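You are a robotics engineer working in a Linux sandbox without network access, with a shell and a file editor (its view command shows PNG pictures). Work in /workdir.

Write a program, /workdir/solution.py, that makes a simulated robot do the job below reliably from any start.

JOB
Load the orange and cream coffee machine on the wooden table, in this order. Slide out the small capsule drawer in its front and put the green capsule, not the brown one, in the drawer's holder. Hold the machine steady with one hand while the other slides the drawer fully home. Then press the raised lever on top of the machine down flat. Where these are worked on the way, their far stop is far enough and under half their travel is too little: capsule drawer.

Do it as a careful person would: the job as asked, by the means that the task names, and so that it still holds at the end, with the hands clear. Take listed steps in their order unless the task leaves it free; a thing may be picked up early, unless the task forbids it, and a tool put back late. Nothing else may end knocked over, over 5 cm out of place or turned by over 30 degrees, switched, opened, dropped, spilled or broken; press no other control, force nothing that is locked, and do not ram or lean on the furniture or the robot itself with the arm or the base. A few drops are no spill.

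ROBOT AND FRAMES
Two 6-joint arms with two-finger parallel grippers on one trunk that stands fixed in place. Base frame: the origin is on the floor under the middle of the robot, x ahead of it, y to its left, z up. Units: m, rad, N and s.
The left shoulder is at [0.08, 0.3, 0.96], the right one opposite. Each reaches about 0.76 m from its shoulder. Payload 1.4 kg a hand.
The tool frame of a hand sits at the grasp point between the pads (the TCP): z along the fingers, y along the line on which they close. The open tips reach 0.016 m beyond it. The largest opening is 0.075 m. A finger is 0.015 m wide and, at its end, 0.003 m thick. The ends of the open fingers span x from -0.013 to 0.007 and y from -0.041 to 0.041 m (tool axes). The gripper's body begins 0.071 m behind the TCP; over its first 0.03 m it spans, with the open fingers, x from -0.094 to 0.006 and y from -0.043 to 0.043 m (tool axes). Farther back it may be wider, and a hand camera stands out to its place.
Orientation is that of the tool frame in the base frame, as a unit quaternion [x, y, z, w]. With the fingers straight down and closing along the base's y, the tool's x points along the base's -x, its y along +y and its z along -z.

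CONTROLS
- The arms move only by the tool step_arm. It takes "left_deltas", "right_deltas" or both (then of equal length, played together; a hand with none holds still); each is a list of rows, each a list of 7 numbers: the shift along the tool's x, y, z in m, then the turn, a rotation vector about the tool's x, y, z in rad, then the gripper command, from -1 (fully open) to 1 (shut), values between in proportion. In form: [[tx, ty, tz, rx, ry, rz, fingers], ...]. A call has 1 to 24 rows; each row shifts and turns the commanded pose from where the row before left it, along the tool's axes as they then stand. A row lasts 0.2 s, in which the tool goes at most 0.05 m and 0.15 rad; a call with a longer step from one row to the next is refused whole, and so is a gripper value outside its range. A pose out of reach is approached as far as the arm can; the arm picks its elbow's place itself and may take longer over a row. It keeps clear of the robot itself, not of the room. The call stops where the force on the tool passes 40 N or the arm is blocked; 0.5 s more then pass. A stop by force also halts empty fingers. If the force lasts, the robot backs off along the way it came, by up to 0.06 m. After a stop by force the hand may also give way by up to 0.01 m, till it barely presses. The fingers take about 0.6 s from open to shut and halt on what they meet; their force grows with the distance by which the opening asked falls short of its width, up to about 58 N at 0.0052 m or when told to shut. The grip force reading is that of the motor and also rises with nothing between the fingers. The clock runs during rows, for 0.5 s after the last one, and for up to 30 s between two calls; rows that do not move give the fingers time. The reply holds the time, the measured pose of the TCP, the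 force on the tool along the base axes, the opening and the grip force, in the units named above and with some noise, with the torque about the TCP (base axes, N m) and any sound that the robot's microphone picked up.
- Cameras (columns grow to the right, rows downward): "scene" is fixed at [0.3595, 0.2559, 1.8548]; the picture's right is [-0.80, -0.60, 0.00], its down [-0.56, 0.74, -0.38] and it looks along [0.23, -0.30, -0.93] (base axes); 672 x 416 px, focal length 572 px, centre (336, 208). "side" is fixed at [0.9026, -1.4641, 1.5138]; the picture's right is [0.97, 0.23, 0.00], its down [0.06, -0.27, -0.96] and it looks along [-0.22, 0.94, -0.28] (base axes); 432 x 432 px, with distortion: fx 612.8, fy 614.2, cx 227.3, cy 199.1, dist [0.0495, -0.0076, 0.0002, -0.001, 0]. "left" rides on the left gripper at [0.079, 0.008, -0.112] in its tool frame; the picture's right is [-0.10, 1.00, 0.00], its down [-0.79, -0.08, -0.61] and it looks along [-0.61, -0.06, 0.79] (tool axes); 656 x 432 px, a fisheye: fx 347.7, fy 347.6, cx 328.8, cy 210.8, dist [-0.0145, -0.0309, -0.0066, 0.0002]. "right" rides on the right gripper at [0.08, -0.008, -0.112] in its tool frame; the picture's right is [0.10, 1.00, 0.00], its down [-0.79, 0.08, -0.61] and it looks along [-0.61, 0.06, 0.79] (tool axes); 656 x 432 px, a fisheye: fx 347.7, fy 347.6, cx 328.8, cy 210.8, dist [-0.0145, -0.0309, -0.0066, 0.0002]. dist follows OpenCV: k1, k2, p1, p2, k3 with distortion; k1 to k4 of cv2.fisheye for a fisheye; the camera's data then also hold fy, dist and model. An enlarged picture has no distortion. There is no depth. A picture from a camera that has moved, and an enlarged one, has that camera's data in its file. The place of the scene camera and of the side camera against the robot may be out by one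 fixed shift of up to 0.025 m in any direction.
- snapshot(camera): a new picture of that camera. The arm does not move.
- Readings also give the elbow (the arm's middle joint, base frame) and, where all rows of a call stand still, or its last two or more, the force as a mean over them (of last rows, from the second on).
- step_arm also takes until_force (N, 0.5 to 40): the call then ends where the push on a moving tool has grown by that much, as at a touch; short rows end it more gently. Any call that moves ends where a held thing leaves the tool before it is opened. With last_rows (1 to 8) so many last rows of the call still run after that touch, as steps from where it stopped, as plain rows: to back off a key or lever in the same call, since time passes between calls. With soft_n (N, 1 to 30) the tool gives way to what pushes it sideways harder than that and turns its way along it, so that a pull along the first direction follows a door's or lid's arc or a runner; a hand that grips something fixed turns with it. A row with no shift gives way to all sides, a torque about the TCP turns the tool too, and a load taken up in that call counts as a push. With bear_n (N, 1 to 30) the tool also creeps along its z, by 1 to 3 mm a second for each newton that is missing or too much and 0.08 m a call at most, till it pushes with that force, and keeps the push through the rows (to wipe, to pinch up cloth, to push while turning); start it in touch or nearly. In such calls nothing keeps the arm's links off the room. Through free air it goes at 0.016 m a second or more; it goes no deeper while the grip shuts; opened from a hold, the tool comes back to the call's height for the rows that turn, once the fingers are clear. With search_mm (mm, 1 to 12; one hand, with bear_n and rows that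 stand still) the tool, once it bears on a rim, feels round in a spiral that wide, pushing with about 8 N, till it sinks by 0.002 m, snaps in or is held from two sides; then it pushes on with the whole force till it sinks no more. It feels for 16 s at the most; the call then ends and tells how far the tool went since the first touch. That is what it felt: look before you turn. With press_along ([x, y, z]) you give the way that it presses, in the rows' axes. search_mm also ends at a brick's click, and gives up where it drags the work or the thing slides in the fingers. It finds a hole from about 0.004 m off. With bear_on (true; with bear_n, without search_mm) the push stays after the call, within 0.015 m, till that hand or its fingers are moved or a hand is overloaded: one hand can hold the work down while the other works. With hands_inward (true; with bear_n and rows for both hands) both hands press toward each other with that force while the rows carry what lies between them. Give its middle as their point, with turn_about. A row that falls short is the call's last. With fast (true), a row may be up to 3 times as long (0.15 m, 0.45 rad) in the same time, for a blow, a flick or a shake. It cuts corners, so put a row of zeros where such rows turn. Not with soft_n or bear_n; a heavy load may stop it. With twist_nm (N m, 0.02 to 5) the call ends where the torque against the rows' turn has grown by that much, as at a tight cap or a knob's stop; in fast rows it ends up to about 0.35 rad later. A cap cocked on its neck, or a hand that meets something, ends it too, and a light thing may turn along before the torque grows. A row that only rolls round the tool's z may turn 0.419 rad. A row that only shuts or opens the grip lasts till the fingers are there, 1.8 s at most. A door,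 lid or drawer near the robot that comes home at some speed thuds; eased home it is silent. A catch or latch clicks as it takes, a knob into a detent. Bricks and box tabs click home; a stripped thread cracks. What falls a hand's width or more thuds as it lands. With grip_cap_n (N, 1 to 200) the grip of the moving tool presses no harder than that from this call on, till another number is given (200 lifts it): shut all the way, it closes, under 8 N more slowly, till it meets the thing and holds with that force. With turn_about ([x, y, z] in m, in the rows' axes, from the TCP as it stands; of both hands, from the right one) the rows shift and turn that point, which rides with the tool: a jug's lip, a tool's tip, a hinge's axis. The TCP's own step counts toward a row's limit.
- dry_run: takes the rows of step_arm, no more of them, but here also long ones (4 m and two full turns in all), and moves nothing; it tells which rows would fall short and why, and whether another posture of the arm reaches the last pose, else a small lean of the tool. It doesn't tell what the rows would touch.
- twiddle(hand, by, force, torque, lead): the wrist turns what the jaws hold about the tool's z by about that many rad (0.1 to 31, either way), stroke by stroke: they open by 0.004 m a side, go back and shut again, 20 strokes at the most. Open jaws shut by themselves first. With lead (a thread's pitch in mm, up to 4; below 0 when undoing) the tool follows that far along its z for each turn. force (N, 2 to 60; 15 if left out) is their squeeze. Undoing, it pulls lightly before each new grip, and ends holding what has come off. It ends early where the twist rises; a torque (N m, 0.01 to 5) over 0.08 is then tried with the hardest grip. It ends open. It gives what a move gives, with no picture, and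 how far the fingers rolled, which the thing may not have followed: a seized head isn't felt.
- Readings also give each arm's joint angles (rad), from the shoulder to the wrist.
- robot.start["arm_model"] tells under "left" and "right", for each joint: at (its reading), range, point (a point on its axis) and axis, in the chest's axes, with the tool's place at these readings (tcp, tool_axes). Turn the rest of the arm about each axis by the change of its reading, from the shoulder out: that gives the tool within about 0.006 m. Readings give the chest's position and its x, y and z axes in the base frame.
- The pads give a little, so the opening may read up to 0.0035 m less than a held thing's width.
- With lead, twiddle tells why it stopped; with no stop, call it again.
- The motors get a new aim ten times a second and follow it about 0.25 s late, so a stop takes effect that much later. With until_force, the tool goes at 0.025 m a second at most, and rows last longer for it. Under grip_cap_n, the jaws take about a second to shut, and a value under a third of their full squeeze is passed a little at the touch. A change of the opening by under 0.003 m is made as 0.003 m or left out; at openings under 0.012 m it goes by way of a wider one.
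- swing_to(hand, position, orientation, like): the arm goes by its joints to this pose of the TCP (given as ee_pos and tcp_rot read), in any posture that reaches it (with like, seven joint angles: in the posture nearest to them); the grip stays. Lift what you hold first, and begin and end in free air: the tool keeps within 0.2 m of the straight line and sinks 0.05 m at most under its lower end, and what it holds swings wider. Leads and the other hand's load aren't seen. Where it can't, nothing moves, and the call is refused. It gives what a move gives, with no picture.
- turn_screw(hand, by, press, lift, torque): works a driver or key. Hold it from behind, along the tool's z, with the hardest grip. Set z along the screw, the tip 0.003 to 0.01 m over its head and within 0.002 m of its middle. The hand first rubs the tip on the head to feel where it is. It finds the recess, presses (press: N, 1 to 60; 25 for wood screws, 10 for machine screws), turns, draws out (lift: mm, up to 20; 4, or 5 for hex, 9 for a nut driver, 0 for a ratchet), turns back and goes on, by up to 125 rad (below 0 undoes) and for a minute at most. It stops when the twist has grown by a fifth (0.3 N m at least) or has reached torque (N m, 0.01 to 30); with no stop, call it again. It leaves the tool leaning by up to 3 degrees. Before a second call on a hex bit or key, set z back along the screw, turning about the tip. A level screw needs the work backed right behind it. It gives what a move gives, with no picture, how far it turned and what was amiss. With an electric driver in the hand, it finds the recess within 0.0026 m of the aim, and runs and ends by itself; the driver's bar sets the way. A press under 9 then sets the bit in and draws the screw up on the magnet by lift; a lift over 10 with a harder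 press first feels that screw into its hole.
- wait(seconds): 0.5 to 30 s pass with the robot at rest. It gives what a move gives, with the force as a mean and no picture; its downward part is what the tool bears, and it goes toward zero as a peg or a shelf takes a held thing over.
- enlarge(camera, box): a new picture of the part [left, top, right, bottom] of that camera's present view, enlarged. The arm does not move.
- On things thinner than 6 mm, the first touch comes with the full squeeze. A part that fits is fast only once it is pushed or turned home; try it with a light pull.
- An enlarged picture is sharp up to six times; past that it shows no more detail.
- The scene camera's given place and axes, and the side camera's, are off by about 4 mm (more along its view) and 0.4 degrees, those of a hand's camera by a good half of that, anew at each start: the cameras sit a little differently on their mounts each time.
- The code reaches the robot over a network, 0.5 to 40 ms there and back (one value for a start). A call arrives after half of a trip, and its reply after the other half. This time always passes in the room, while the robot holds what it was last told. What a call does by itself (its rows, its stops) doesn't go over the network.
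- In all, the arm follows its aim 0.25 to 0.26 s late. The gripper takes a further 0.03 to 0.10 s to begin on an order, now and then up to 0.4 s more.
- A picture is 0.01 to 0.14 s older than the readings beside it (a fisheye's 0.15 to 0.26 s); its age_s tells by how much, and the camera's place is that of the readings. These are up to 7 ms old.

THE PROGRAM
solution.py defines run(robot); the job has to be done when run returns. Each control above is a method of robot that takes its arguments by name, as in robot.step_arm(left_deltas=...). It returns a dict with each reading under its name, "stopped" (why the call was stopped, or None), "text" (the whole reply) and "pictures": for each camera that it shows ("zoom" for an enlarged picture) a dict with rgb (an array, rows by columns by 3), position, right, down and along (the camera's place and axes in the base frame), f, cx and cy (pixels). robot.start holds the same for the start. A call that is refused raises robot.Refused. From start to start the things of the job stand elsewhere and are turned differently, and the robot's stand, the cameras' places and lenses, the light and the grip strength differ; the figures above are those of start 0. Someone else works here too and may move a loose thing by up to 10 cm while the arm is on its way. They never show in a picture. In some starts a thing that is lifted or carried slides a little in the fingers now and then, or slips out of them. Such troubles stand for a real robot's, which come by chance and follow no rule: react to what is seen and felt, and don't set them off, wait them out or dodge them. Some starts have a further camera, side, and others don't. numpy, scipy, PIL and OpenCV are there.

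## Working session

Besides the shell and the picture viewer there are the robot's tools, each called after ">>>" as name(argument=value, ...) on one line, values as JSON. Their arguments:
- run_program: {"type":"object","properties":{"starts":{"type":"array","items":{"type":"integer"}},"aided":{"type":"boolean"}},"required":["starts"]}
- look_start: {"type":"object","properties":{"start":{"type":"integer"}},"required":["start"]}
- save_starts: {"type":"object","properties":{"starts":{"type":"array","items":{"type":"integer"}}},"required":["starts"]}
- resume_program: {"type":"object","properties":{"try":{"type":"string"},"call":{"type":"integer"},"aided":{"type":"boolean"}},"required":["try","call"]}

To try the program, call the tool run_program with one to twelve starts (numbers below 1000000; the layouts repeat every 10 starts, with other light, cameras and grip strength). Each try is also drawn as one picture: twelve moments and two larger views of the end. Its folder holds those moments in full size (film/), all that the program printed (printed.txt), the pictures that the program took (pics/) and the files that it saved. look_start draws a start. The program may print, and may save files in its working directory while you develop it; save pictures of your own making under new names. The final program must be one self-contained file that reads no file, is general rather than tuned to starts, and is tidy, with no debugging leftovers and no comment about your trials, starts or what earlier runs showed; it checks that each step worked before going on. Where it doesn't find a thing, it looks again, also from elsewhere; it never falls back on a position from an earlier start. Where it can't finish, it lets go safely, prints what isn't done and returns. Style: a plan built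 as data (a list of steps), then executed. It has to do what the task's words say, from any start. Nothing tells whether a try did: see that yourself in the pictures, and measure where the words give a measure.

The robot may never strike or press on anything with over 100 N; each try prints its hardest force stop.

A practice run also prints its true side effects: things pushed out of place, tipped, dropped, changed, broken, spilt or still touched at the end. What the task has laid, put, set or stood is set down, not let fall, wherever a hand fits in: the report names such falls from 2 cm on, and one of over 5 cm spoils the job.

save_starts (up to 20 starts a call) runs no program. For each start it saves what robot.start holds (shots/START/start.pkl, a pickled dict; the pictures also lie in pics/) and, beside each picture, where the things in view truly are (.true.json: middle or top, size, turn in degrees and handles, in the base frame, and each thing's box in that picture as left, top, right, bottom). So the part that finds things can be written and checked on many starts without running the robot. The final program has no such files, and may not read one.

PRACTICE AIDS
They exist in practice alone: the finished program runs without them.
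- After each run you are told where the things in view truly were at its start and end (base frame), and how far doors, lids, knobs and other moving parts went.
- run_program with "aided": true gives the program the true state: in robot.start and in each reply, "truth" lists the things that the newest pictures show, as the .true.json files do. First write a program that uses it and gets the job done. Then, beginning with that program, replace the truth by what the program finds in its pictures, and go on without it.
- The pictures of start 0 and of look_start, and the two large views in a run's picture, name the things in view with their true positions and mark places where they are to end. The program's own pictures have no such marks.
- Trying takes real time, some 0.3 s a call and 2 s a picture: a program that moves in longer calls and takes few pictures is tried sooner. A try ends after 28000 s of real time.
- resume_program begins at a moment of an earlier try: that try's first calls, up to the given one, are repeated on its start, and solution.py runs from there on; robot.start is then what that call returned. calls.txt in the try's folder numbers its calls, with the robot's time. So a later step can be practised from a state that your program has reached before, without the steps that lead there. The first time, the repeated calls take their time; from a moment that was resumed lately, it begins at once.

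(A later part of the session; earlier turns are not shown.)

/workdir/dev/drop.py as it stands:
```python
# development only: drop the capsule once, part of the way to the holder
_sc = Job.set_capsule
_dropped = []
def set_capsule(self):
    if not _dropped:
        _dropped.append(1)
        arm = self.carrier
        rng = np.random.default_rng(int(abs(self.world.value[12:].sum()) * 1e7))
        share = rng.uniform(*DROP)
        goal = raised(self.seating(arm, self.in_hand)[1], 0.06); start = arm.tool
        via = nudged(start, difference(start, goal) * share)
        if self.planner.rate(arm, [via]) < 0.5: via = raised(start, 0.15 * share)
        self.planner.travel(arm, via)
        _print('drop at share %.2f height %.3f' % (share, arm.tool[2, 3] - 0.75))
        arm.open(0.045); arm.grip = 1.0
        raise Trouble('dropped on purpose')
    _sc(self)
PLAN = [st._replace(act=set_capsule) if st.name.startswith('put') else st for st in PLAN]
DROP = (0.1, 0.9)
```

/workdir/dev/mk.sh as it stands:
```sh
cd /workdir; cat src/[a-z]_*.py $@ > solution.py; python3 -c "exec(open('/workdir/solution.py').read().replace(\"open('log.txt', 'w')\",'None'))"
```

>>> run_program(starts=[121,132,143,154], aided=true)

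```text
start 121: the program ran to its end; ended at 74 s after 56 calls; force stops 0; side effects: capsule green is still touched; picture: runs/022_start121/film.png
truly, at the start (base frame, m): capsule drawer middle [0.56, -0.018, 0.924], slid to 0.0001 (shut 0.0, open 0.072); coffee capsule middle [0.419, -0.075, 0.764], turned -150.0 degrees; capsule holder top [0.582, -0.009, 0.924], turned -69.0 degrees; capsule coffee machine middle [0.667, 0.023, 0.871], turned -69.0 degrees; piercing lever middle [0.641, 0.013, 1.079], turned to 54.3 degrees (shut 0.0, open 55.0); coffee capsule middle [0.4, -0.24, 0.764], turned -180.0 degrees; crumb of crust middle [0.375, 0.24, 0.752], turned 180.0 degrees; crumb of crust middle [0.328, 0.244, 0.753], turned -46.0 degrees; crumb of crust middle [0.35, 0.224, 0.752], turned -113.0 degrees; napkin middle [0.377, 0.387, 0.751], its own corners [[0.52, 0.525, 0.751], [0.26, 0.532, 0.753], [0.245, 0.266, 0.751], [0.505, 0.259, 0.752]], 100% lying open; crumb of crust middle [0.305, 0.228, 0.751], turned 22.0 degrees; mandarin middle [0.608, 0.27, 0.779], turned 180.0 degrees; fruit bowl middle [0.65, 0.27, 0.779], turned -180.0 degrees; mandarin middle [0.663, 0.242, 0.778], turned 180.0 degrees; mandarin middle [0.672, 0.299, 0.779], turned -179.0 degrees; baguette middle [0.65, 0.48, 0.776], turned 180.0 degrees
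truly, at the end (base frame, m): capsule drawer middle [0.493, -0.043, 0.924], slid to 0.072 (shut 0.0, open 0.072); coffee capsule middle [0.392, -0.096, 0.818], turned -151.0 degrees; capsule holder top [0.515, -0.035, 0.924], turned -69.0 degrees; capsule coffee machine middle [0.667, 0.023, 0.871], turned -69.0 degrees; piercing lever middle [0.641, 0.013, 1.079], turned to 54.4 degrees (shut 0.0, open 55.0); coffee capsule middle [0.4, -0.24, 0.764], turned -180.0 degrees; long coffee button middle [0.594, -0.047, 0.995], slid to -0.0 (shut 0.0, open 0.002); crumb of crust middle [0.375, 0.24, 0.752], turned 180.0 degrees; short coffee button middle [0.567, 0.026, 0.995], slid to -0.0 (shut 0.0, open 0.002); crumb of crust middle [0.328, 0.244, 0.753], turned -46.0 degrees; crumb of crust middle [0.35, 0.224, 0.752], turned -113.0 degrees; napkin middle [0.377, 0.387, 0.751], its own corners [[0.52, 0.525, 0.751], [0.26, 0.532, 0.753], [0.245, 0.266, 0.751], [0.505, 0.259, 0.752]], 100% lying open; crumb of crust middle [0.305, 0.228, 0.751], turned 22.0 degrees; mandarin middle [0.608, 0.27, 0.779], turned 180.0 degrees; fruit bowl middle [0.65, 0.27, 0.779], turned -180.0 degrees; mandarin middle [0.663, 0.242, 0.778], turned 180.0 degrees
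truly, parts that move: capsule drawer slides from 0 (shut) to 72 (open) mm: 0.1 at the start, 0 to 72 on the way, 72 at the end; piercing lever turns from 0 (shut) to 55 (open) degrees: 54.3 at the start, 54.3 to 54.4 on the way, 54.4 at the end; long coffee button slides from 0 (shut) to 2 (open) mm: -0 at the start, -0 to -0 on the way, -0 at the end; short coffee button slides from 0 (shut) to 2 (open) mm: -0 at the start, -0 to -0 on the way, -0 at the end; radio tuning knob turns from 0 (shut) to 270 (open) degrees: 0 at the start, 0 to 0 on the way, 0 at the end; radio volume knob turns from 0 (shut) to 270 (open) degrees: 0 at the start, 0 to 0 on the way, 0 at the end
EXC AttributeError("'Job' object has no attribute 'seating'")

start 132: the program ran to its end; ended at 73 s after 54 calls; force stops 0; side effects: capsule green is still touched; picture: runs/022_start132/film.png
truly, at the start (base frame, m): capsule drawer middle [0.488, 0.03, 0.924], slid to 0.0001 (shut 0.0, open 0.072); coffee capsule middle [0.355, -0.065, 0.764], turned -158.0 degrees; capsule holder top [0.511, 0.03, 0.924], turned -90.0 degrees; capsule coffee machine middle [0.602, 0.03, 0.871], turned -90.0 degrees; piercing lever middle [0.575, 0.03, 1.079], turned to 54.4 degrees (shut 0.0, open 55.0); coffee capsule middle [0.35, -0.24, 0.764], turned -180.0 degrees; crumb of crust middle [0.325, 0.24, 0.752], turned 180.0 degrees; napkin middle [0.327, 0.387, 0.751], its own corners [[0.47, 0.525, 0.751], [0.21, 0.532, 0.753], [0.195, 0.266, 0.751], [0.455, 0.259, 0.752]], 100% lying open; crumb of crust middle [0.3, 0.224, 0.752], turned -113.0 degrees; crumb of crust middle [0.278, 0.244, 0.753], turned -46.0 degrees; mandarin middle [0.558, 0.27, 0.779], turned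 180.0 degrees; crumb of crust middle [0.255, 0.228, 0.751], turned 22.0 degrees; fruit bowl middle [0.6, 0.27, 0.779], turned -180.0 degrees; mandarin middle [0.613, 0.242, 0.778], turned 180.0 degrees; mandarin middle [0.622, 0.299, 0.779], turned -179.0 degrees; short coffee button middle [0.51, 0.069, 0.995], slid to -0.0 (shut 0.0, open 0.002)
truly, at the end (base frame, m): capsule drawer middle [0.417, 0.03, 0.924], slid to 0.0704 (shut 0.0, open 0.072); coffee capsule middle [0.333, -0.092, 0.815], turned -157.0 degrees; capsule holder top [0.441, 0.03, 0.924], turned -90.0 degrees; capsule coffee machine middle [0.602, 0.03, 0.871], turned -90.0 degrees; piercing lever middle [0.575, 0.03, 1.079], turned to 54.4 degrees (shut 0.0, open 55.0); coffee capsule middle [0.35, -0.24, 0.764], turned -180.0 degrees; long coffee button middle [0.51, -0.009, 0.995], slid to -0.0 (shut 0.0, open 0.002); crumb of crust middle [0.325, 0.24, 0.752], turned 180.0 degrees; crumb of crust middle [0.278, 0.244, 0.753], turned -46.0 degrees; crumb of crust middle [0.3, 0.224, 0.752], turned -113.0 degrees; napkin middle [0.327, 0.387, 0.751], its own corners [[0.47, 0.525, 0.751], [0.21, 0.532, 0.753], [0.195, 0.266, 0.751], [0.455, 0.259, 0.752]], 100% lying open; crumb of crust middle [0.255, 0.228, 0.751], turned 22.0 degrees; short coffee button middle [0.51, 0.069, 0.995], slid to -0.0 (shut 0.0, open 0.002); mandarin middle [0.558, 0.27, 0.779], turned 180.0 degrees; fruit bowl middle [0.6, 0.27, 0.779], turned -180.0 degrees; mandarin middle [0.613, 0.242, 0.778], turned 180.0 degrees
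truly, parts that move: capsule drawer slides from 0 (shut) to 72 (open) mm: 0.1 at the start, 0 to 70.5 on the way, 70.4 at the end; piercing lever turns from 0 (shut) to 55 (open) degrees: 54.4 at the start, 54.4 to 54.4 on the way, 54.4 at the end; short coffee button slides from 0 (shut) to 2 (open) mm: -0 at the start, -0 to -0 on the way, -0 at the end; long coffee button slides from 0 (shut) to 2 (open) mm: -0 at the start, -0 to -0 on the way, -0 at the end
EXC AttributeError("'Job' object has no attribute 'seating'")

start 143: the program ran to its end; ended at 81 s after 62 calls; force stops 0; side effects: capsule green is still touched; picture: runs/022_start143/film.png
truly, at the start (base frame, m): capsule drawer middle [0.59, -0.011, 0.924], slid to 0.0001 (shut 0.0, open 0.072); coffee capsule middle [0.447, 0.048, 0.764], turned -90.0 degrees; capsule holder top [0.613, -0.013, 0.924], turned -95.0 degrees; capsule coffee machine middle [0.704, -0.021, 0.871], turned -95.0 degrees; piercing lever middle [0.676, -0.019, 1.079], turned to 54.3 degrees (shut 0.0, open 55.0); coffee capsule middle [0.396, -0.028, 0.764], turned 135.0 degrees; long coffee button middle [0.608, -0.052, 0.995], slid to -0.0 (shut 0.0, open 0.002); tea towel middle [0.572, -0.573, 1.037], its own corners [[0.661, -0.478, 0.911], [0.473, -0.657, 0.913], [0.491, -0.667, 0.918], [0.67, -0.483, 0.921]], 6% lying open; short coffee button middle [0.615, 0.026, 0.995], slid to -0.0 (shut 0.0, open 0.002); capsule coffee machine plug middle [0.807, -0.31, 0.771], turned 134.0 degrees
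truly, at the end (base frame, m): capsule drawer middle [0.518, -0.004, 0.924], slid to 0.072 (shut 0.0, open 0.072); coffee capsule middle [0.416, 0.068, 0.812], turned -91.0 degrees; capsule holder top [0.542, -0.006, 0.924], turned -95.0 degrees; capsule coffee machine middle [0.703, -0.021, 0.871], turned -95.0 degrees; piercing lever middle [0.676, -0.019, 1.079], turned to 54.4 degrees (shut 0.0, open 55.0); coffee capsule middle [0.396, -0.028, 0.764], turned 135.0 degrees; short coffee button middle [0.615, 0.026, 0.995], slid to -0.0 (shut 0.0, open 0.002); long coffee button middle [0.608, -0.051, 0.995], slid to -0.0 (shut 0.0, open 0.002); tea towel middle [0.572, -0.573, 1.037], its own corners [[0.661, -0.478, 0.911], [0.473, -0.657, 0.913], [0.491, -0.667, 0.918], [0.67, -0.483, 0.921]], 6% lying open; coffee machine tank middle [0.824, -0.038, 0.877], turned 174.0 degrees
truly, parts that move: capsule drawer slides from 0 (shut) to 72 (open) mm: 0.1 at the start, 0 to 72 on the way, 72 at the end; piercing lever turns from 0 (shut) to 55 (open) degrees: 54.3 at the start, 54.3 to 54.4 on the way, 54.4 at the end; long coffee button slides from 0 (shut) to 2 (open) mm: -0 at the start, -0 to -0 on the way, -0 at the end; short coffee button slides from 0 (shut) to 2 (open) mm: -0 at the start, -0 to -0 on the way, -0 at the end; radio tuning knob turns from 0 (shut) to 270 (open) degrees: 0 at the start, 0 to 0 on the way, 0 at the end
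EXC AttributeError("'Job' object has no attribute 'seating'")

start 154: the program ran to its end; ended at 75 s after 58 calls; force stops 0; side effects: capsule green is still touched; picture: runs/022_start154/film.png
truly, at the start (base frame, m): capsule drawer middle [0.521, -0.111, 0.924], slid to 0.0001 (shut 0.0, open 0.072); coffee capsule middle [0.397, -0.132, 0.764], turned -99.0 degrees; capsule holder top [0.539, -0.097, 0.924], turned -52.0 degrees; capsule coffee machine middle [0.611, -0.041, 0.871], turned -52.0 degrees; piercing lever middle [0.589, -0.058, 1.079], turned to 54.3 degrees (shut 0.0, open 55.0); coffee capsule middle [0.4, -0.24, 0.764], turned -180.0 degrees; crumb of crust middle [0.375, 0.24, 0.752], turned 180.0 degrees; crumb of crust middle [0.328, 0.244, 0.753], turned -46.0 degrees; crumb of crust middle [0.35, 0.224, 0.752], turned -113.0 degrees; napkin middle [0.377, 0.387, 0.751], its own corners [[0.52, 0.525, 0.751], [0.26, 0.532, 0.753], [0.245, 0.266, 0.751], [0.505, 0.259, 0.752]], 100% lying open; crumb of crust middle [0.305, 0.228, 0.751], turned 22.0 degrees; mandarin middle [0.608, 0.27, 0.779], turned 180.0 degrees; long coffee button middle [0.562, -0.128, 0.995], slid to -0.0 (shut 0.0, open 0.002); fruit bowl middle [0.65, 0.27, 0.779], turned -180.0 degrees; short coffee button middle [0.514, -0.067, 0.995], slid to -0.0 (shut 0.0, open 0.002); mandarin middle [0.663, 0.242, 0.778], turned 180.0 degrees
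truly, at the end (base frame, m): capsule drawer middle [0.465, -0.155, 0.924], slid to 0.0714 (shut 0.0, open 0.072); coffee capsule middle [0.369, -0.111, 0.814], turned -99.0 degrees; capsule holder top [0.483, -0.141, 0.924], turned -52.0 degrees; capsule coffee machine middle [0.611, -0.041, 0.871], turned -52.0 degrees; piercing lever middle [0.589, -0.058, 1.079], turned to 54.4 degrees (shut 0.0, open 55.0); coffee capsule middle [0.4, -0.24, 0.764], turned -180.0 degrees; short coffee button middle [0.514, -0.067, 0.995], slid to -0.0 (shut 0.0, open 0.002); crumb of crust middle [0.328, 0.244, 0.753], turned -46.0 degrees; long coffee button middle [0.562, -0.129, 0.995], slid to -0.0 (shut 0.0, open 0.002); crumb of crust middle [0.375, 0.24, 0.752], turned 180.0 degrees; crumb of crust middle [0.35, 0.224, 0.752], turned -113.0 degrees; crumb of crust middle [0.305, 0.228, 0.751], turned 22.0 degrees; napkin middle [0.377, 0.387, 0.751], its own corners [[0.52, 0.525, 0.751], [0.26, 0.532, 0.753], [0.245, 0.266, 0.751], [0.505, 0.259, 0.752]], 100% lying open; mandarin middle [0.608, 0.27, 0.779], turned 180.0 degrees; coffee machine tank middle [0.709, 0.03, 0.877], turned -142.0 degrees; fruit bowl middle [0.65, 0.27, 0.779], turned -180.0 degrees
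truly, parts that move: capsule drawer slides from 0 (shut) to 72 (open) mm: 0.1 at the start, 0 to 71.4 on the way, 71.4 at the end; piercing lever turns from 0 (shut) to 55 (open) degrees: 54.3 at the start, 54.3 to 54.4 on the way, 54.4 at the end; long coffee button slides from 0 (shut) to 2 (open) mm: -0 at the start, -0 to -0 on the way, -0 at the end; short coffee button slides from 0 (shut) to 2 (open) mm: -0 at the start, -0 to -0 on the way, -0 at the end
EXC AttributeError("'Job' object has no attribute 'seating'")
```

```bash
cd /workdir; sed -i 's/self.seating(arm, self.in_hand)\[1\]/self.seating_pose()/' dev/drop.py; sh dev/mk.sh dev/dbg.py dev/drop.py
```

```text
(no output)
```

>>> run_program(starts=[121,132,143,154], aided=true)

```text
start 121: the program ran to its end; ended at 381 s after 246 calls; force stops 0; side effects: none; picture: runs/023_start121/film.png
truly, at the start (base frame, m): capsule drawer middle [0.56, -0.018, 0.924], slid to 0.0001 (shut 0.0, open 0.072); coffee capsule middle [0.419, -0.075, 0.764], turned -150.0 degrees; capsule holder top [0.582, -0.009, 0.924], turned -69.0 degrees; capsule coffee machine middle [0.667, 0.023, 0.871], turned -69.0 degrees; piercing lever middle [0.641, 0.013, 1.079], turned to 54.3 degrees (shut 0.0, open 55.0); coffee capsule middle [0.4, -0.24, 0.764], turned -180.0 degrees; crumb of crust middle [0.375, 0.24, 0.752], turned 180.0 degrees; crumb of crust middle [0.328, 0.244, 0.753], turned -46.0 degrees; crumb of crust middle [0.35, 0.224, 0.752], turned -113.0 degrees; napkin middle [0.377, 0.387, 0.751], its own corners [[0.52, 0.525, 0.751], [0.26, 0.532, 0.753], [0.245, 0.266, 0.751], [0.505, 0.259, 0.752]], 100% lying open; crumb of crust middle [0.305, 0.228, 0.751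], turned 22.0 degrees; mandarin middle [0.608, 0.27, 0.779], turned 180.0 degrees; fruit bowl middle [0.65, 0.27, 0.779], turned -180.0 degrees; mandarin middle [0.663, 0.242, 0.778], turned 180.0 degrees; mandarin middle [0.672, 0.299, 0.779], turned -179.0 degrees; baguette middle [0.65, 0.48, 0.776], turned 180.0 degrees
truly, at the end (base frame, m): capsule drawer middle [0.56, -0.019, 0.924], slid to 0.0 (shut 0.0, open 0.072); coffee capsule middle [0.578, -0.012, 0.939], turned 105.0 degrees; capsule holder top [0.582, -0.01, 0.924], turned -69.0 degrees; capsule coffee machine middle [0.667, 0.022, 0.871], turned -69.0 degrees; piercing lever middle [0.604, -0.002, 1.003], turned to 0.7 degrees (shut 0.0, open 55.0); crumb of crust middle [0.375, 0.24, 0.752], turned 180.0 degrees; crumb of crust middle [0.328, 0.244, 0.753], turned -46.0 degrees; crumb of crust middle [0.35, 0.224, 0.752], turned -113.0 degrees; coffee capsule middle [0.399, -0.242, 0.765], turned -180.0 degrees; crumb of crust middle [0.305, 0.228, 0.751], turned 22.0 degrees; napkin middle [0.377, 0.387, 0.751], its own corners [[0.52, 0.525, 0.751], [0.26, 0.532, 0.753], [0.245, 0.266, 0.751], [0.505, 0.259, 0.752]], 100% lying open; mandarin middle [0.608, 0.27, 0.779], turned 180.0 degrees; short coffee button middle [0.567, 0.026, 0.995], slid to -0.0 (shut 0.0, open 0.002); long coffee button middle [0.595, -0.047, 0.995], slid to -0.0 (shut 0.0, open 0.002); fruit bowl middle [0.65, 0.27, 0.779], turned -180.0 degrees; mandarin middle [0.663, 0.242, 0.778], turned 180.0 degrees
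truly, parts that move: capsule drawer slides from 0 (shut) to 72 (open) mm: 0.1 at the start, 0 to 69.6 on the way, 0 at the end; piercing lever turns from 0 (shut) to 55 (open) degrees: 54.3 at the start, 0.7 to 54.4 on the way, 0.7 at the end; long coffee button slides from 0 (shut) to 2 (open) mm: -0 at the start, -0 to -0 on the way, -0 at the end; short coffee button slides from 0 (shut) to 2 (open) mm: -0 at the start, -0 to -0 on the way, -0 at the end; radio tuning knob turns from 0 (shut) to 270 (open) degrees: 0 at the start, 0 to 0 on the way, 0 at the end; radio volume knob turns from 0 (shut) to 270 (open) degrees: 0 at the start, 0 to 0 on the way, 0 at the end
drop at share 0.25 height 0.134
#59 Could not put the capsule in the holder: dropped on purpose.
#91 Could not pick up the green capsule: the right arm stopped in row 12 (right hand): the held thing left the tool; the commanded pose is now the measured one.
#246 Done: the capsule is in, the drawer is home and the lever is flat.

start 132: the program ran to its end; ended at 476 s after 282 calls; force stops 0; side effects: fruit bowl was pushed out of place; mandarin2 was pushed out of place; picture: runs/023_start132/film.png
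truly, at the start (base frame, m): capsule drawer middle [0.488, 0.03, 0.924], slid to 0.0001 (shut 0.0, open 0.072); coffee capsule middle [0.355, -0.065, 0.764], turned -158.0 degrees; capsule holder top [0.511, 0.03, 0.924], turned -90.0 degrees; capsule coffee machine middle [0.602, 0.03, 0.871], turned -90.0 degrees; piercing lever middle [0.575, 0.03, 1.079], turned to 54.4 degrees (shut 0.0, open 55.0); coffee capsule middle [0.35, -0.24, 0.764], turned -180.0 degrees; crumb of crust middle [0.325, 0.24, 0.752], turned 180.0 degrees; napkin middle [0.327, 0.387, 0.751], its own corners [[0.47, 0.525, 0.751], [0.21, 0.532, 0.753], [0.195, 0.266, 0.751], [0.455, 0.259, 0.752]], 100% lying open; crumb of crust middle [0.3, 0.224, 0.752], turned -113.0 degrees; crumb of crust middle [0.278, 0.244, 0.753], turned -46.0 degrees; mandarin middle [0.558, 0.27, 0.779], turned 180.0 degrees; crumb of crust middle [0.255, 0.228, 0.751], turned 22.0 degrees; fruit bowl middle [0.6, 0.27, 0.779], turned -180.0 degrees; mandarin middle [0.613, 0.242, 0.778], turned 180.0 degrees; mandarin middle [0.622, 0.299, 0.779], turned -179.0 degrees; short coffee button middle [0.51, 0.069, 0.995], slid to -0.0 (shut 0.0, open 0.002)
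truly, at the end (base frame, m): capsule drawer middle [0.488, 0.029, 0.924], slid to 0.0 (shut 0.0, open 0.072); coffee capsule middle [0.51, 0.032, 0.939], turned -91.0 degrees; capsule holder top [0.511, 0.029, 0.924], turned -90.0 degrees; capsule coffee machine middle [0.602, 0.03, 0.871], turned -90.0 degrees; piercing lever middle [0.535, 0.03, 1.003], turned to 0.6 degrees (shut 0.0, open 55.0); coffee capsule middle [0.35, -0.24, 0.764], turned -180.0 degrees; crumb of crust middle [0.325, 0.24, 0.752], turned 180.0 degrees; crumb of crust middle [0.278, 0.244, 0.753], turned -46.0 degrees; crumb of crust middle [0.3, 0.224, 0.752], turned -113.0 degrees; napkin middle [0.327, 0.387, 0.751], its own corners [[0.47, 0.525, 0.751], [0.21, 0.532, 0.753], [0.195, 0.266, 0.751], [0.455, 0.259, 0.752]], 100% lying open; crumb of crust middle [0.255, 0.228, 0.751], turned 22.0 degrees; short coffee button middle [0.509, 0.068, 0.995], slid to -0.0 (shut 0.0, open 0.002); mandarin middle [0.59, 0.309, 0.781], turned -141.0 degrees; long coffee button middle [0.51, -0.01, 0.995], slid to -0.0 (shut 0.0, open 0.002); mandarin middle [0.625, 0.357, 0.779], turned 178.0 degrees; fruit bowl middle [0.637, 0.318, 0.779], turned -162.0 degrees
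truly, parts that move: capsule drawer slides from 0 (shut) to 72 (open) mm: 0.1 at the start, 0 to 70.9 on the way, 0 at the end; piercing lever turns from 0 (shut) to 55 (open) degrees: 54.4 at the start, 0.6 to 54.5 on the way, 0.6 at the end; short coffee button slides from 0 (shut) to 2 (open) mm: -0 at the start, -0 to -0 on the way, -0 at the end; long coffee button slides from 0 (shut) to 2 (open) mm: -0 at the start, -0 to -0 on the way, -0 at the end; radio tuning knob turns from 0 (shut) to 270 (open) degrees: 0 at the start, 0 to 0 on the way, 0 at the end; radio volume knob turns from 0 (shut) to 270 (open) degrees: 0 at the start, 0 to 0 on the way, 0 at the end
drop at share 0.72 height 0.186
#56 Could not put the capsule in the holder: dropped on purpose.
#84 Could not pick up the green capsule: the left arm finds no clear way.
#85 While letting go: the left arm finds no clear way.
#135 Could not pick up the green capsule: the capsule is not in the fingers (0.000 m open).
#160 Could not pick up the green capsule: the left arm finds no clear way.
#161 While letting go: the left arm finds no clear way.
#282 Done: the capsule is in, the drawer is home and the lever is flat.

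start 143: the program ran to its end; ended at 267 s after 184 calls; force stops 0; side effects: none; picture: runs/023_start143/film.png
truly, at the start (base frame, m): capsule drawer middle [0.59, -0.011, 0.924], slid to 0.0001 (shut 0.0, open 0.072); coffee capsule middle [0.447, 0.048, 0.764], turned -90.0 degrees; capsule holder top [0.613, -0.013, 0.924], turned -95.0 degrees; capsule coffee machine middle [0.704, -0.021, 0.871], turned -95.0 degrees; piercing lever middle [0.676, -0.019, 1.079], turned to 54.3 degrees (shut 0.0, open 55.0); coffee capsule middle [0.396, -0.028, 0.764], turned 135.0 degrees; long coffee button middle [0.608, -0.052, 0.995], slid to -0.0 (shut 0.0, open 0.002); tea towel middle [0.572, -0.573, 1.037], its own corners [[0.661, -0.478, 0.911], [0.473, -0.657, 0.913], [0.491, -0.667, 0.918], [0.67, -0.483, 0.921]], 6% lying open; short coffee button middle [0.615, 0.026, 0.995], slid to -0.0 (shut 0.0, open 0.002); capsule coffee machine plug middle [0.807, -0.31, 0.771], turned 134.0 degrees
truly, at the end (base frame, m): capsule drawer middle [0.59, -0.011, 0.924], slid to 0.0 (shut 0.0, open 0.072); coffee capsule middle [0.61, -0.011, 0.939], turned -79.0 degrees; capsule holder top [0.613, -0.013, 0.924], turned -95.0 degrees; capsule coffee machine middle [0.704, -0.021, 0.871], turned -95.0 degrees; piercing lever middle [0.637, -0.015, 1.002], turned to 0.1 degrees (shut 0.0, open 55.0); tea towel middle [0.572, -0.573, 1.037], its own corners [[0.661, -0.478, 0.911], [0.473, -0.657, 0.913], [0.491, -0.667, 0.918], [0.67, -0.483, 0.921]], 6% lying open; coffee capsule middle [0.396, -0.028, 0.764], turned 135.0 degrees; long coffee button middle [0.608, -0.052, 0.995], slid to -0.0 (shut 0.0, open 0.002); short coffee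 button middle [0.615, 0.026, 0.995], slid to -0.0 (shut 0.0, open 0.002)
truly, parts that move: capsule drawer slides from 0 (shut) to 72 (open) mm: 0.1 at the start, 0 to 69.4 on the way, 0 at the end; piercing lever turns from 0 (shut) to 55 (open) degrees: 54.3 at the start, 0.1 to 54.5 on the way, 0.1 at the end; long coffee button slides from 0 (shut) to 2 (open) mm: -0 at the start, -0 to -0 on the way, -0 at the end; short coffee button slides from 0 (shut) to 2 (open) mm: -0 at the start, -0 to -0 on the way, -0 at the end; radio tuning knob turns from 0 (shut) to 270 (open) degrees: 0 at the start, 0 to 0 on the way, 0 at the end
drop at share 0.78 height 0.225
#58 Could not put the capsule in the holder: dropped on purpose.
#184 Done: the capsule is in, the drawer is home and the lever is flat.

start 154: the program ran to its end; ended at 257 s after 194 calls; force stops 0; side effects: none; picture: runs/023_start154/film.png
truly, at the start (base frame, m): capsule drawer middle [0.521, -0.111, 0.924], slid to 0.0001 (shut 0.0, open 0.072); coffee capsule middle [0.397, -0.132, 0.764], turned -99.0 degrees; capsule holder top [0.539, -0.097, 0.924], turned -52.0 degrees; capsule coffee machine middle [0.611, -0.041, 0.871], turned -52.0 degrees; piercing lever middle [0.589, -0.058, 1.079], turned to 54.3 degrees (shut 0.0, open 55.0); coffee capsule middle [0.4, -0.24, 0.764], turned -180.0 degrees; crumb of crust middle [0.375, 0.24, 0.752], turned 180.0 degrees; crumb of crust middle [0.328, 0.244, 0.753], turned -46.0 degrees; crumb of crust middle [0.35, 0.224, 0.752], turned -113.0 degrees; napkin middle [0.377, 0.387, 0.751], its own corners [[0.52, 0.525, 0.751], [0.26, 0.532, 0.753], [0.245, 0.266, 0.751], [0.505, 0.259, 0.752]], 100% lying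 open; crumb of crust middle [0.305, 0.228, 0.751], turned 22.0 degrees; mandarin middle [0.608, 0.27, 0.779], turned 180.0 degrees; long coffee button middle [0.562, -0.128, 0.995], slid to -0.0 (shut 0.0, open 0.002); fruit bowl middle [0.65, 0.27, 0.779], turned -180.0 degrees; short coffee button middle [0.514, -0.067, 0.995], slid to -0.0 (shut 0.0, open 0.002); mandarin middle [0.663, 0.242, 0.778], turned 180.0 degrees
truly, at the end (base frame, m): capsule drawer middle [0.521, -0.111, 0.924], slid to 0.0 (shut 0.0, open 0.072); coffee capsule middle [0.536, -0.1, 0.939], turned 14.0 degrees; capsule holder top [0.54, -0.097, 0.924], turned -52.0 degrees; capsule coffee machine middle [0.611, -0.041, 0.871], turned -52.0 degrees; piercing lever middle [0.558, -0.082, 1.003], turned to 0.6 degrees (shut 0.0, open 55.0); coffee capsule middle [0.4, -0.24, 0.764], turned -180.0 degrees; crumb of crust middle [0.328, 0.244, 0.753], turned -46.0 degrees; crumb of crust middle [0.375, 0.24, 0.752], turned 180.0 degrees; crumb of crust middle [0.35, 0.224, 0.752], turned -113.0 degrees; napkin middle [0.377, 0.387, 0.751], its own corners [[0.52, 0.525, 0.751], [0.26, 0.532, 0.753], [0.245, 0.266, 0.751], [0.505, 0.259, 0.752]], 100% lying open; crumb of crust middle [0.305, 0.228, 0.751], turned 22.0 degrees; long coffee button middle [0.562, -0.129, 0.995], slid to -0.0 (shut 0.0, open 0.002); short coffee button middle [0.514, -0.067, 0.995], slid to -0.0 (shut 0.0, open 0.002); mandarin middle [0.608, 0.27, 0.779], turned 180.0 degrees; fruit bowl middle [0.65, 0.27, 0.779], turned -180.0 degrees; mandarin middle [0.663, 0.242, 0.778], turned 180.0 degrees
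truly, parts that move: capsule drawer slides from 0 (shut) to 72 (open) mm: 0.1 at the start, 0 to 72 on the way, 0 at the end; piercing lever turns from 0 (shut) to 55 (open) degrees: 54.3 at the start, 0.6 to 54.4 on the way, 0.6 at the end; long coffee button slides from 0 (shut) to 2 (open) mm: -0 at the start, -0 to -0 on the way, -0 at the end; short coffee button slides from 0 (shut) to 2 (open) mm: -0 at the start, -0 to -0 on the way, -0 at the end
drop at share 0.78 height 0.221
#59 Could not put the capsule in the holder: dropped on purpose.
#194 Done: the capsule is in, the drawer is home and the lever is flat.
```

```bash
cd /workdir; sed -n '/drop\|> take_capsule/,$p' runs/023_start132/log.txt | grep -v "machine fit\|machine REfit" | cut -c1-230 | sed -n 18,215p
```

```text
  #50 t68.9 r n2 {'grip_cap_n': 12} uvz [245.7  88.8  22.1] F(uvz) [1.7 1.7 1.5] w 0.0375  
  #51 t69.8 r n2 {'grip_cap_n': 12} uvz [245.7  88.8  22.1] F(uvz) [1.6 1.4 1.3] w 0.0375  
  #52 t72.2 r n9  uvz [266.9 116.9  73.3] F(uvz) [-2.2 -1.  -2.1] w 0.0375  
  #53 pic right C=[0.334,-0.092,0.816]/1
     capsule overlap 0.62 (next 0.60) xyz [ 0.335 -0.087  0.816] uvz [267.3 116.   60.8] axis [-0.002  0.029  1.   ]
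     in hand [8.6 0.9 9.2] [-0.696 -0.03  -0.718]
  #54 pic right
     capsule overlap 0.61 (next 0.48) xyz [ 0.335 -0.087  0.816] uvz [267.7 116.3  61. ] axis [-0.006  0.04   0.999]
     in hand [8.8 1.1 8.6] [-0.69  -0.04  -0.722]
  #55 t74.3 r n5  uvz [266.3 117.5 181.6] F(uvz) [-1.4 -1.3 -2. ] w 0.0375  
  #56 t75.7 r n3  uvz [266.8 117.  181.6] F(uvz) [-0.9 -0.4 -1.7] w 0.0453  ['heard: thud']
Could not put the capsule in the holder: dropped on purpose.
> let_go
  #57 t79.0 r n2 {'grip_cap_n': 12} uvz [266.7 117.  182.2] F(uvz) [-0.7 -0.7 -1.6] w 0.0000  
  #58 t79.9 r n2 {'grip_cap_n': 12} uvz [266.7 117.  182.2] F(uvz) [-0.8 -0.8 -1.7] w 0.0000  
  #59 t80.8 l n2  uvz [ 253.1 -271.4  244.3] F(uvz) [ 2.7  0.5 -1.6] w 0.0747  
  #60 t81.7 r n2  uvz [266.4 116.8 182.5] F(uvz) [-1.5 -1.1 -0.2] w 0.0000  
  #61 t83.3 r n3  uvz [266.6 116.6 181.8] F(uvz) [-1.   0.2  0.4] w 0.0747  
  #62 t84.4 r n3  uvz [284.3 139.5 209.8] F(uvz) [-0.1 -0.9 -2.5] w 0.0747  
> clear_hands
  #63 t86.7 r n9  uvz [253.7 328.9 248.2] F(uvz) [ 2.6 -1.5 -1.8] w 0.0747  
> find_machine
  #64 pic scene
  #65 pic scene
> overview 
> clear_hands
  #66 pic scene
> release_machine
> overview 
> clear_hands
  #67 pic scene
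> find_capsule
> clear_hands
  #68 pic scene
  #69 pic scene
     capsule overlap 0.82 (next 0.46) xyz [ 0.393 -0.139  0.769] uvz [208.7 169.1  12.9] axis [-0.004  0.003 -1.   ]
> take_capsule
     grasp left heading -53 (0) tilt 45 lean -135 cpu 13 clutter [[0.84, -0.14, 0.79], [0.35, -0.24, 0.79]]
> survey left
  #70 t104.8 l n11  uvz [311.8   0.9 259.9] F(uvz) [-1.2  0.5  2. ] w 0.0747  
  #71 pic left
  #72 t106.5 l n3  uvz [314.2   2.4 260.5] F(uvz) [-0.9  2.1  1.9] w 0.0579  
  #73 t110.6 l n13  uvz [245.7 121.7  83.6] F(uvz) [ 2.7 -2.1  0.7] w 0.0579  
  #74 pic left
     capsule overlap 0.81 (next 0.55) xyz [ 0.39  -0.147  0.767] uvz [212.4 178.1  11.8] axis [ 0.002 -0.004 -1.   ]
  #75 t112.3 l n3  uvz [237.9 144.1  55.3] F(uvz) [ 2.9 -3.7  1.9] w 0.0579  
  #76 pic left
     capsule overlap 0.80 (next 0.57) xyz [ 0.387 -0.148  0.767] uvz [215.9 178.6  12.3] axis [ 0.001 -0.001 -1.   ]
  #77 t113.9 l n2  uvz [232.4 155.7  42.1] F(uvz) [ 1.7 -4.2  0.8] w 0.0579  
  #78 pic left
     capsule overlap 0.73 (next 0.57) xyz [ 0.387 -0.147  0.769] uvz [215.9 177.9  14.2] axis [ 0.01   0.006 -1.   ]
  #79 t116.0 l n4  uvz [218.5 174.9  24.8] F(uvz) [ 2.9 -3.9  1.9] w 0.0579  
  #80 t116.9 l n2  uvz [218.1 172.7  23.3] F(uvz) [ 2.9 -3.5  0.7] w 0.0579  
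     settled [1.2 0.7 0.3]
  #81 t119.6 l n2 {'grip_cap_n': 12} uvz [219.2 173.2  22.9] F(uvz) [ 2.8 -3.1  1. ] w 0.0327  
  #82 t120.6 l n2 {'grip_cap_n': 12} uvz [219.2 173.2  22.9] F(uvz) [ 2.7 -3.3  1.5] w 0.0327  
  #83 t123.1 l n10  uvz [241.6 144.7  70.2] F(uvz) [-2.6  3.6 -2.9] w 0.0327  
  #84 pic left C=[0.369,-0.113,0.811]/180
     capsule overlap 0.68 (next 0.55) xyz [ 0.364 -0.123  0.815] uvz [238.2 154.   59.6] axis [ 0.024 -0.032 -0.999]
     in hand [ 0.6 -2.8 14.2] [0.724 0.001 0.69 ]
> set_down
!! set_down the left arm finds no clear way
!! take_capsule the left arm finds no clear way
Could not pick up the green capsule: the left arm finds no clear way.
> let_go
  #85 t132.1 l n2 {'grip_cap_n': 12} uvz [242.  144.2  69.5] F(uvz) [-2.7  3.  -1.7] w 0.0327  
> set_down
!! set_down the left arm finds no clear way
While letting go: the left arm finds no clear way.
  #86 t141.3 l n2  uvz [241.4 143.7  69.5] F(uvz) [ 1.7 -3.1  0.2] w 0.0327  
  #87 t142.8 l n3  uvz [242.8 144.3  69.3] F(uvz) [-0.3 -0.7 -0.6] w 0.0750  
  #88 t143.9 l n3  uvz [258.7 123.3 101. ] F(uvz) [-3.6  3.2 -1.1] w 0.0750  
  #89 t144.9 r n2  uvz [250.2 331.1 248.3] F(uvz) [-0.1  0.8  0.6] w 0.0747  
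> clear_hands
  #90 t158.2 l n24  uvz [ 258.2 -268.7  274.2] F(uvz) [-5.3 -0.1  4. ] w 0.0750  
  #91 t159.2 l n2  uvz [ 256.7 -269.4  246.4] F(uvz) [-3.   0.8  2.2] w 0.0750  
> find_machine
  #92 pic scene C=[0.359,-0.101,0.764]/180
  #93 pic scene
> overview 
> clear_hands
  #94 pic scene
> release_machine
> overview 
> clear_hands
  #95 pic scene
> find_capsule
> clear_hands
  #96 pic scene
  #97 pic scene
     capsule overlap 0.82 (next 0.47) xyz [ 0.359 -0.1    0.769] uvz [243.6 130.1  13.6] axis [ 0.008 -0.009 -1.   ]
> take_capsule
     grasp left heading -53 (0) tilt 45 lean -134 cpu 12 clutter [[0.84, -0.14, 0.78], [0.35, -0.24, 0.78]]
> survey left
  #98 t175.4 l n11  uvz [314.6   1.  255.9] F(uvz) [-0.7 -3.4  0. ] w 0.0750  
  #99 pic left
  #100 t178.2 l n3  uvz [314.    2.8 257.9] F(uvz) [ 0.2 -2.5 -1.4] w 0.0570  
  #101 t188.0 l n16  uvz [277.8  84.3  91.6] F(uvz) [0.1 0.1 2.5] w 0.0570  
  #102 pic left
     capsule overlap 0.81 (next 0.54) xyz [ 0.355 -0.108  0.765] uvz [247.5 139.   10.6] axis [ 0.006 -0.003 -1.   ]
  #103 t189.7 l n3  uvz [272.2 104.4  47.1] F(uvz) [ 2.2 -3.6  1.5] w 0.0570  
  #104 pic left
     capsule overlap 0.79 (next 0.55) xyz [ 0.353 -0.109  0.767] uvz [249.8 140.7  12.3] axis [ 0.001  0.008 -1.   ]
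  #105 t191.4 l n2  uvz [266.4 118.4  42.3] F(uvz) [ 2.7 -3.7  1.3] w 0.0570  
  #106 pic left
     capsule overlap 0.74 (next 0.57) xyz [ 0.351 -0.109  0.768] uvz [251.6 139.8  12.8] axis [ 0.008  0.005 -1.   ]
  #107 t193.6 l n4  uvz [256.7 134.7  22.6] F(uvz) [ 3.5 -5.6  2.9] w 0.0570  
     settled [-1.7  0.5 -0.4]
  #108 t196.5 l n2 {'grip_cap_n': 12} uvz [253.8 138.3  25.2] F(uvz) [ 1.3 -2.4  1.8] w 0.0300  
  #109 t197.4 l n2 {'grip_cap_n': 12} uvz [253.8 138.3  25.2] F(uvz) [ 0.9 -2.   1.3] w 0.0300  
  #110 t199.9 l n10  uvz [275.5 108.2  71.7] F(uvz) [-2.3  2.4 -0.7] w 0.0300  
  #111 pic left C=[0.333,-0.074,0.812]/180
     capsule overlap 0.67 (next 0.51) xyz [ 0.326 -0.08   0.815] uvz [276.6 111.   60.7] axis [ 0.006 -0.003 -1.   ]
     in hand [ 6.8 -2.5  8.9] [ 0.721 -0.001  0.693]
> set_down
  #112 t214.9 l n24  uvz [ 216.6 -231.8  152.4] F(uvz) [ 3.   0.4 -0.7] w 0.0297   err [ -70  624 -427  262 -312  320]
  #113 t216.8 l n7  uvz [ 180.3 -200.6   67.8] F(uvz) [4.8 0.8 1.2] w 0.0297  
  #114 t219.7 l n12  uvz [ 185.3 -185.3   43.5] F(uvz) [ 4.7 -1.4  8.9] w 0.0297   err [  8  48   5 -21  20   7]
  #115 t221.0 l n3  uvz [ 192.6 -186.3   45.3] F(uvz) [ 3.3 -1.3  8.5] w 0.0576  
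  #116 t222.9 l n7  uvz [ 170.4 -225.1   95.9] F(uvz) [5.2 2.  0. ] w 0.0579  
  #117 t224.3 l n3  uvz [ 169.9 -226.    96.3] F(uvz) [7.2 2.4 0.7] w 0.0747  
> find_capsule
> clear_hands
  #118 t227.6 l n14  uvz [ 253.1 -269.3  245.2] F(uvz) [-2.7 -0.   1.4] w 0.0747  
  #119 pic scene C=[0.491,0.191,0.766]/78
  #120 pic scene
     capsule overlap 0.72 (next 0.58) xyz [0.491 0.19  0.77 ] uvz [ 112.2 -158.9   15. ] axis [-0.985 -0.001  0.172]
     grasp left heading 0 (-0) tilt 0 lean 80 cpu 1 clutter [[0.84, -0.14, 0.78], [0.35, -0.24, 0.78]]
> survey left
  #121 t232.2 l n11  uvz [316.1   0.5 256.8] F(uvz) [ 0.1 -4.3 -2.6] w 0.0747  
  #122 pic left
  #123 t234.8 l n3  uvz [314.8  -0.  258.1] F(uvz) [ 0.3 -2.9 -1.9] w 0.0567  
  #124 t239.8 l n20  uvz [ 108.5 -159.   107.2] F(uvz) [ 5.9 -1.  -0.5] w 0.0567  
  #125 pic left
     capsule overlap 0.64 (next 0.58) xyz [0.488 0.188 0.767] uvz [ 115.3 -157.    11.9] axis [-0.985  0.033  0.172]
  #126 t241.7 l n3  uvz [ 112.7 -156.1   70.1] F(uvz) [ 3.4 -1.2  1.5] w 0.0567  
  #127 pic left
     capsule overlap 0.74 (next 0.54) xyz [0.49  0.187 0.765] uvz [ 113.4 -156.     9.9] axis [-0.983  0.025  0.184]
  #128 t243.5 l n2  uvz [ 111.9 -157.8   67.6] F(uvz) [ 5.5 -1.1  5.6] w 0.0570  
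  #129 pic left
     capsule overlap 0.71 (next 0.51) xyz [0.49  0.189 0.764] uvz [ 113.2 -158.     9.2] axis [-0.982  0.016  0.187]
  #130 t246.6 l n6  uvz [ 131.7 -149.8   24.9] F(uvz) [4.  1.3 9.2] w 0.0567  
  #131 t247.9 l n4  uvz [ 130.7 -150.6   25.1] F(uvz) [2.  4.4 9.9] w 0.0564  
  #132 t249.2 l n4  uvz [  83.7 -159.5   20.6] F(uvz) [9.1 1.5 8.6] w 0.0567  
  #133 t250.7 l n5  uvz [  89.1 -159.8   16.5] F(uvz) [-0.7  2.6  4.9] w 0.0567  
     settled [21.2  1.8  2.9]
  #134 t255.1 l n2 {'grip_cap_n': 12} uvz [  90.3 -166.7   12.4] F(uvz) [0.9 1.  4.4] w 0.0000  
  #135 t256.0 l n2 {'grip_cap_n': 12} uvz [  90.3 -166.7   12.4] F(uvz) [-3.4  0.7  4.7] w 0.0000  
!! take_capsule the capsule is not in the fingers (0.000 m open)
Could not pick up the green capsule: the capsule is not in the fingers (0.000 m open).
> let_go
  #136 t256.9 l n2  uvz [  90.1 -168.6   12. ] F(uvz) [3.7 0.4 6.4] w 0.0000  
  #137 t258.6 l n3  uvz [  90.6 -144.8   14.2] F(uvz) [1.3 5.1 6.8] w 0.0741  
  #138 t259.7 l n3  uvz [ 100.4 -154.2   27.9] F(uvz) [-1.2  1.3 -2.1] w 0.0747  
  #139 t260.7 r n2  uvz [248.9 331.7 245.5] F(uvz) [1.5 0.5 0.6] w 0.0747  
> clear_hands
  #140 t263.4 l n11  uvz [ 252.7 -270.7  250. ] F(uvz) [-3.7  1.8  1.5] w 0.0747  
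> find_machine
  #141 pic scene C=[0.489,0.177,0.766]/78
  #142 pic scene
> overview 
> clear_hands
  #143 pic scene
> release_machine
> overview 
> clear_hands
  #144 pic scene
> find_capsule
> clear_hands
  #145 pic scene
  #146 pic scene
     capsule overlap 0.74 (next 0.58) xyz [0.489 0.178 0.769] uvz [ 113.6 -147.6   14.4] axis [-0.975 -0.143  0.172]
> take_capsule
     grasp left heading 0 (8) tilt 0 lean 80 cpu 1 clutter [[0.84, -0.14, 0.78], [0.35, -0.24, 0.78]]
> survey left
  #147 t269.4 l n11  uvz [318.4  -0.3 258.2] F(uvz) [ 1.1 -2.8 -2.2] w 0.0747  
  #148 pic left
  #149 t272.0 l n3  uvz [318.4   0.8 259. ] F(uvz) [ 0.4 -2.3 -1.3] w 0.0573  
  #150 t277.0 l n20  uvz [ 111.6 -146.   104.6] F(uvz) [13.4 -4.4 -0.2] w 0.0573  
  #151 pic left
     capsule overlap 0.65 (next 0.55) xyz [0.486 0.175 0.767] uvz [ 117.1 -144.4   12.2] axis [-0.976 -0.131  0.174]
  #152 t282.4 l n20  uvz [ 112.7 -146.3   72.6] F(uvz) [ 6.8 -2.9 -1.4] w 0.0573  
  #153 pic left
     capsule overlap 0.77 (next 0.53) xyz [0.488 0.174 0.764] uvz [ 115.1 -143.7    9.5] axis [-0.972 -0.145  0.186]
  #154 t284.2 l n2  uvz [ 111.9 -141.6   51.5] F(uvz) [ 1.7 -0.7  1.8] w 0.0573  
  #155 pic left
     capsule overlap 0.71 (next 0.49) xyz [0.488 0.174 0.765] uvz [ 116.  -143.6    9.8] axis [-0.97  -0.15   0.189]
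  #156 t287.0 l n5  uvz [ 113.3 -143.3   19.7] F(uvz) [-0.1 -0.1  2.2] w 0.0573  
     settled [-0.2 -0.7  0.3]
  #157 t289.3 l n2 {'grip_cap_n': 12} uvz [ 116.4 -145.1   14.8] F(uvz) [ 1.1 -0.3  0.5] w 0.0378  
  #158 t290.2 l n2 {'grip_cap_n': 12} uvz [ 116.4 -145.1   14.8] F(uvz) [ 1.7 -0.6  0.6] w 0.0378  
  #159 t292.6 l n9  uvz [ 117.4 -145.9   77. ] F(uvz) [ 0.2  0.5 -2.4] w 0.0378  
  #160 pic left C=[0.489,0.177,0.828]/79
     capsule overlap 0.52 (next 0.49) xyz [0.486 0.174 0.828] uvz [ 117.4 -143.5   73.1] axis [-0.966 -0.168 -0.199]
     in hand [ 0.3 -2.5  3.9] [-0.984  0.007  0.179]
> set_down
!! set_down the left arm finds no clear way
!! take_capsule the left arm finds no clear way
```

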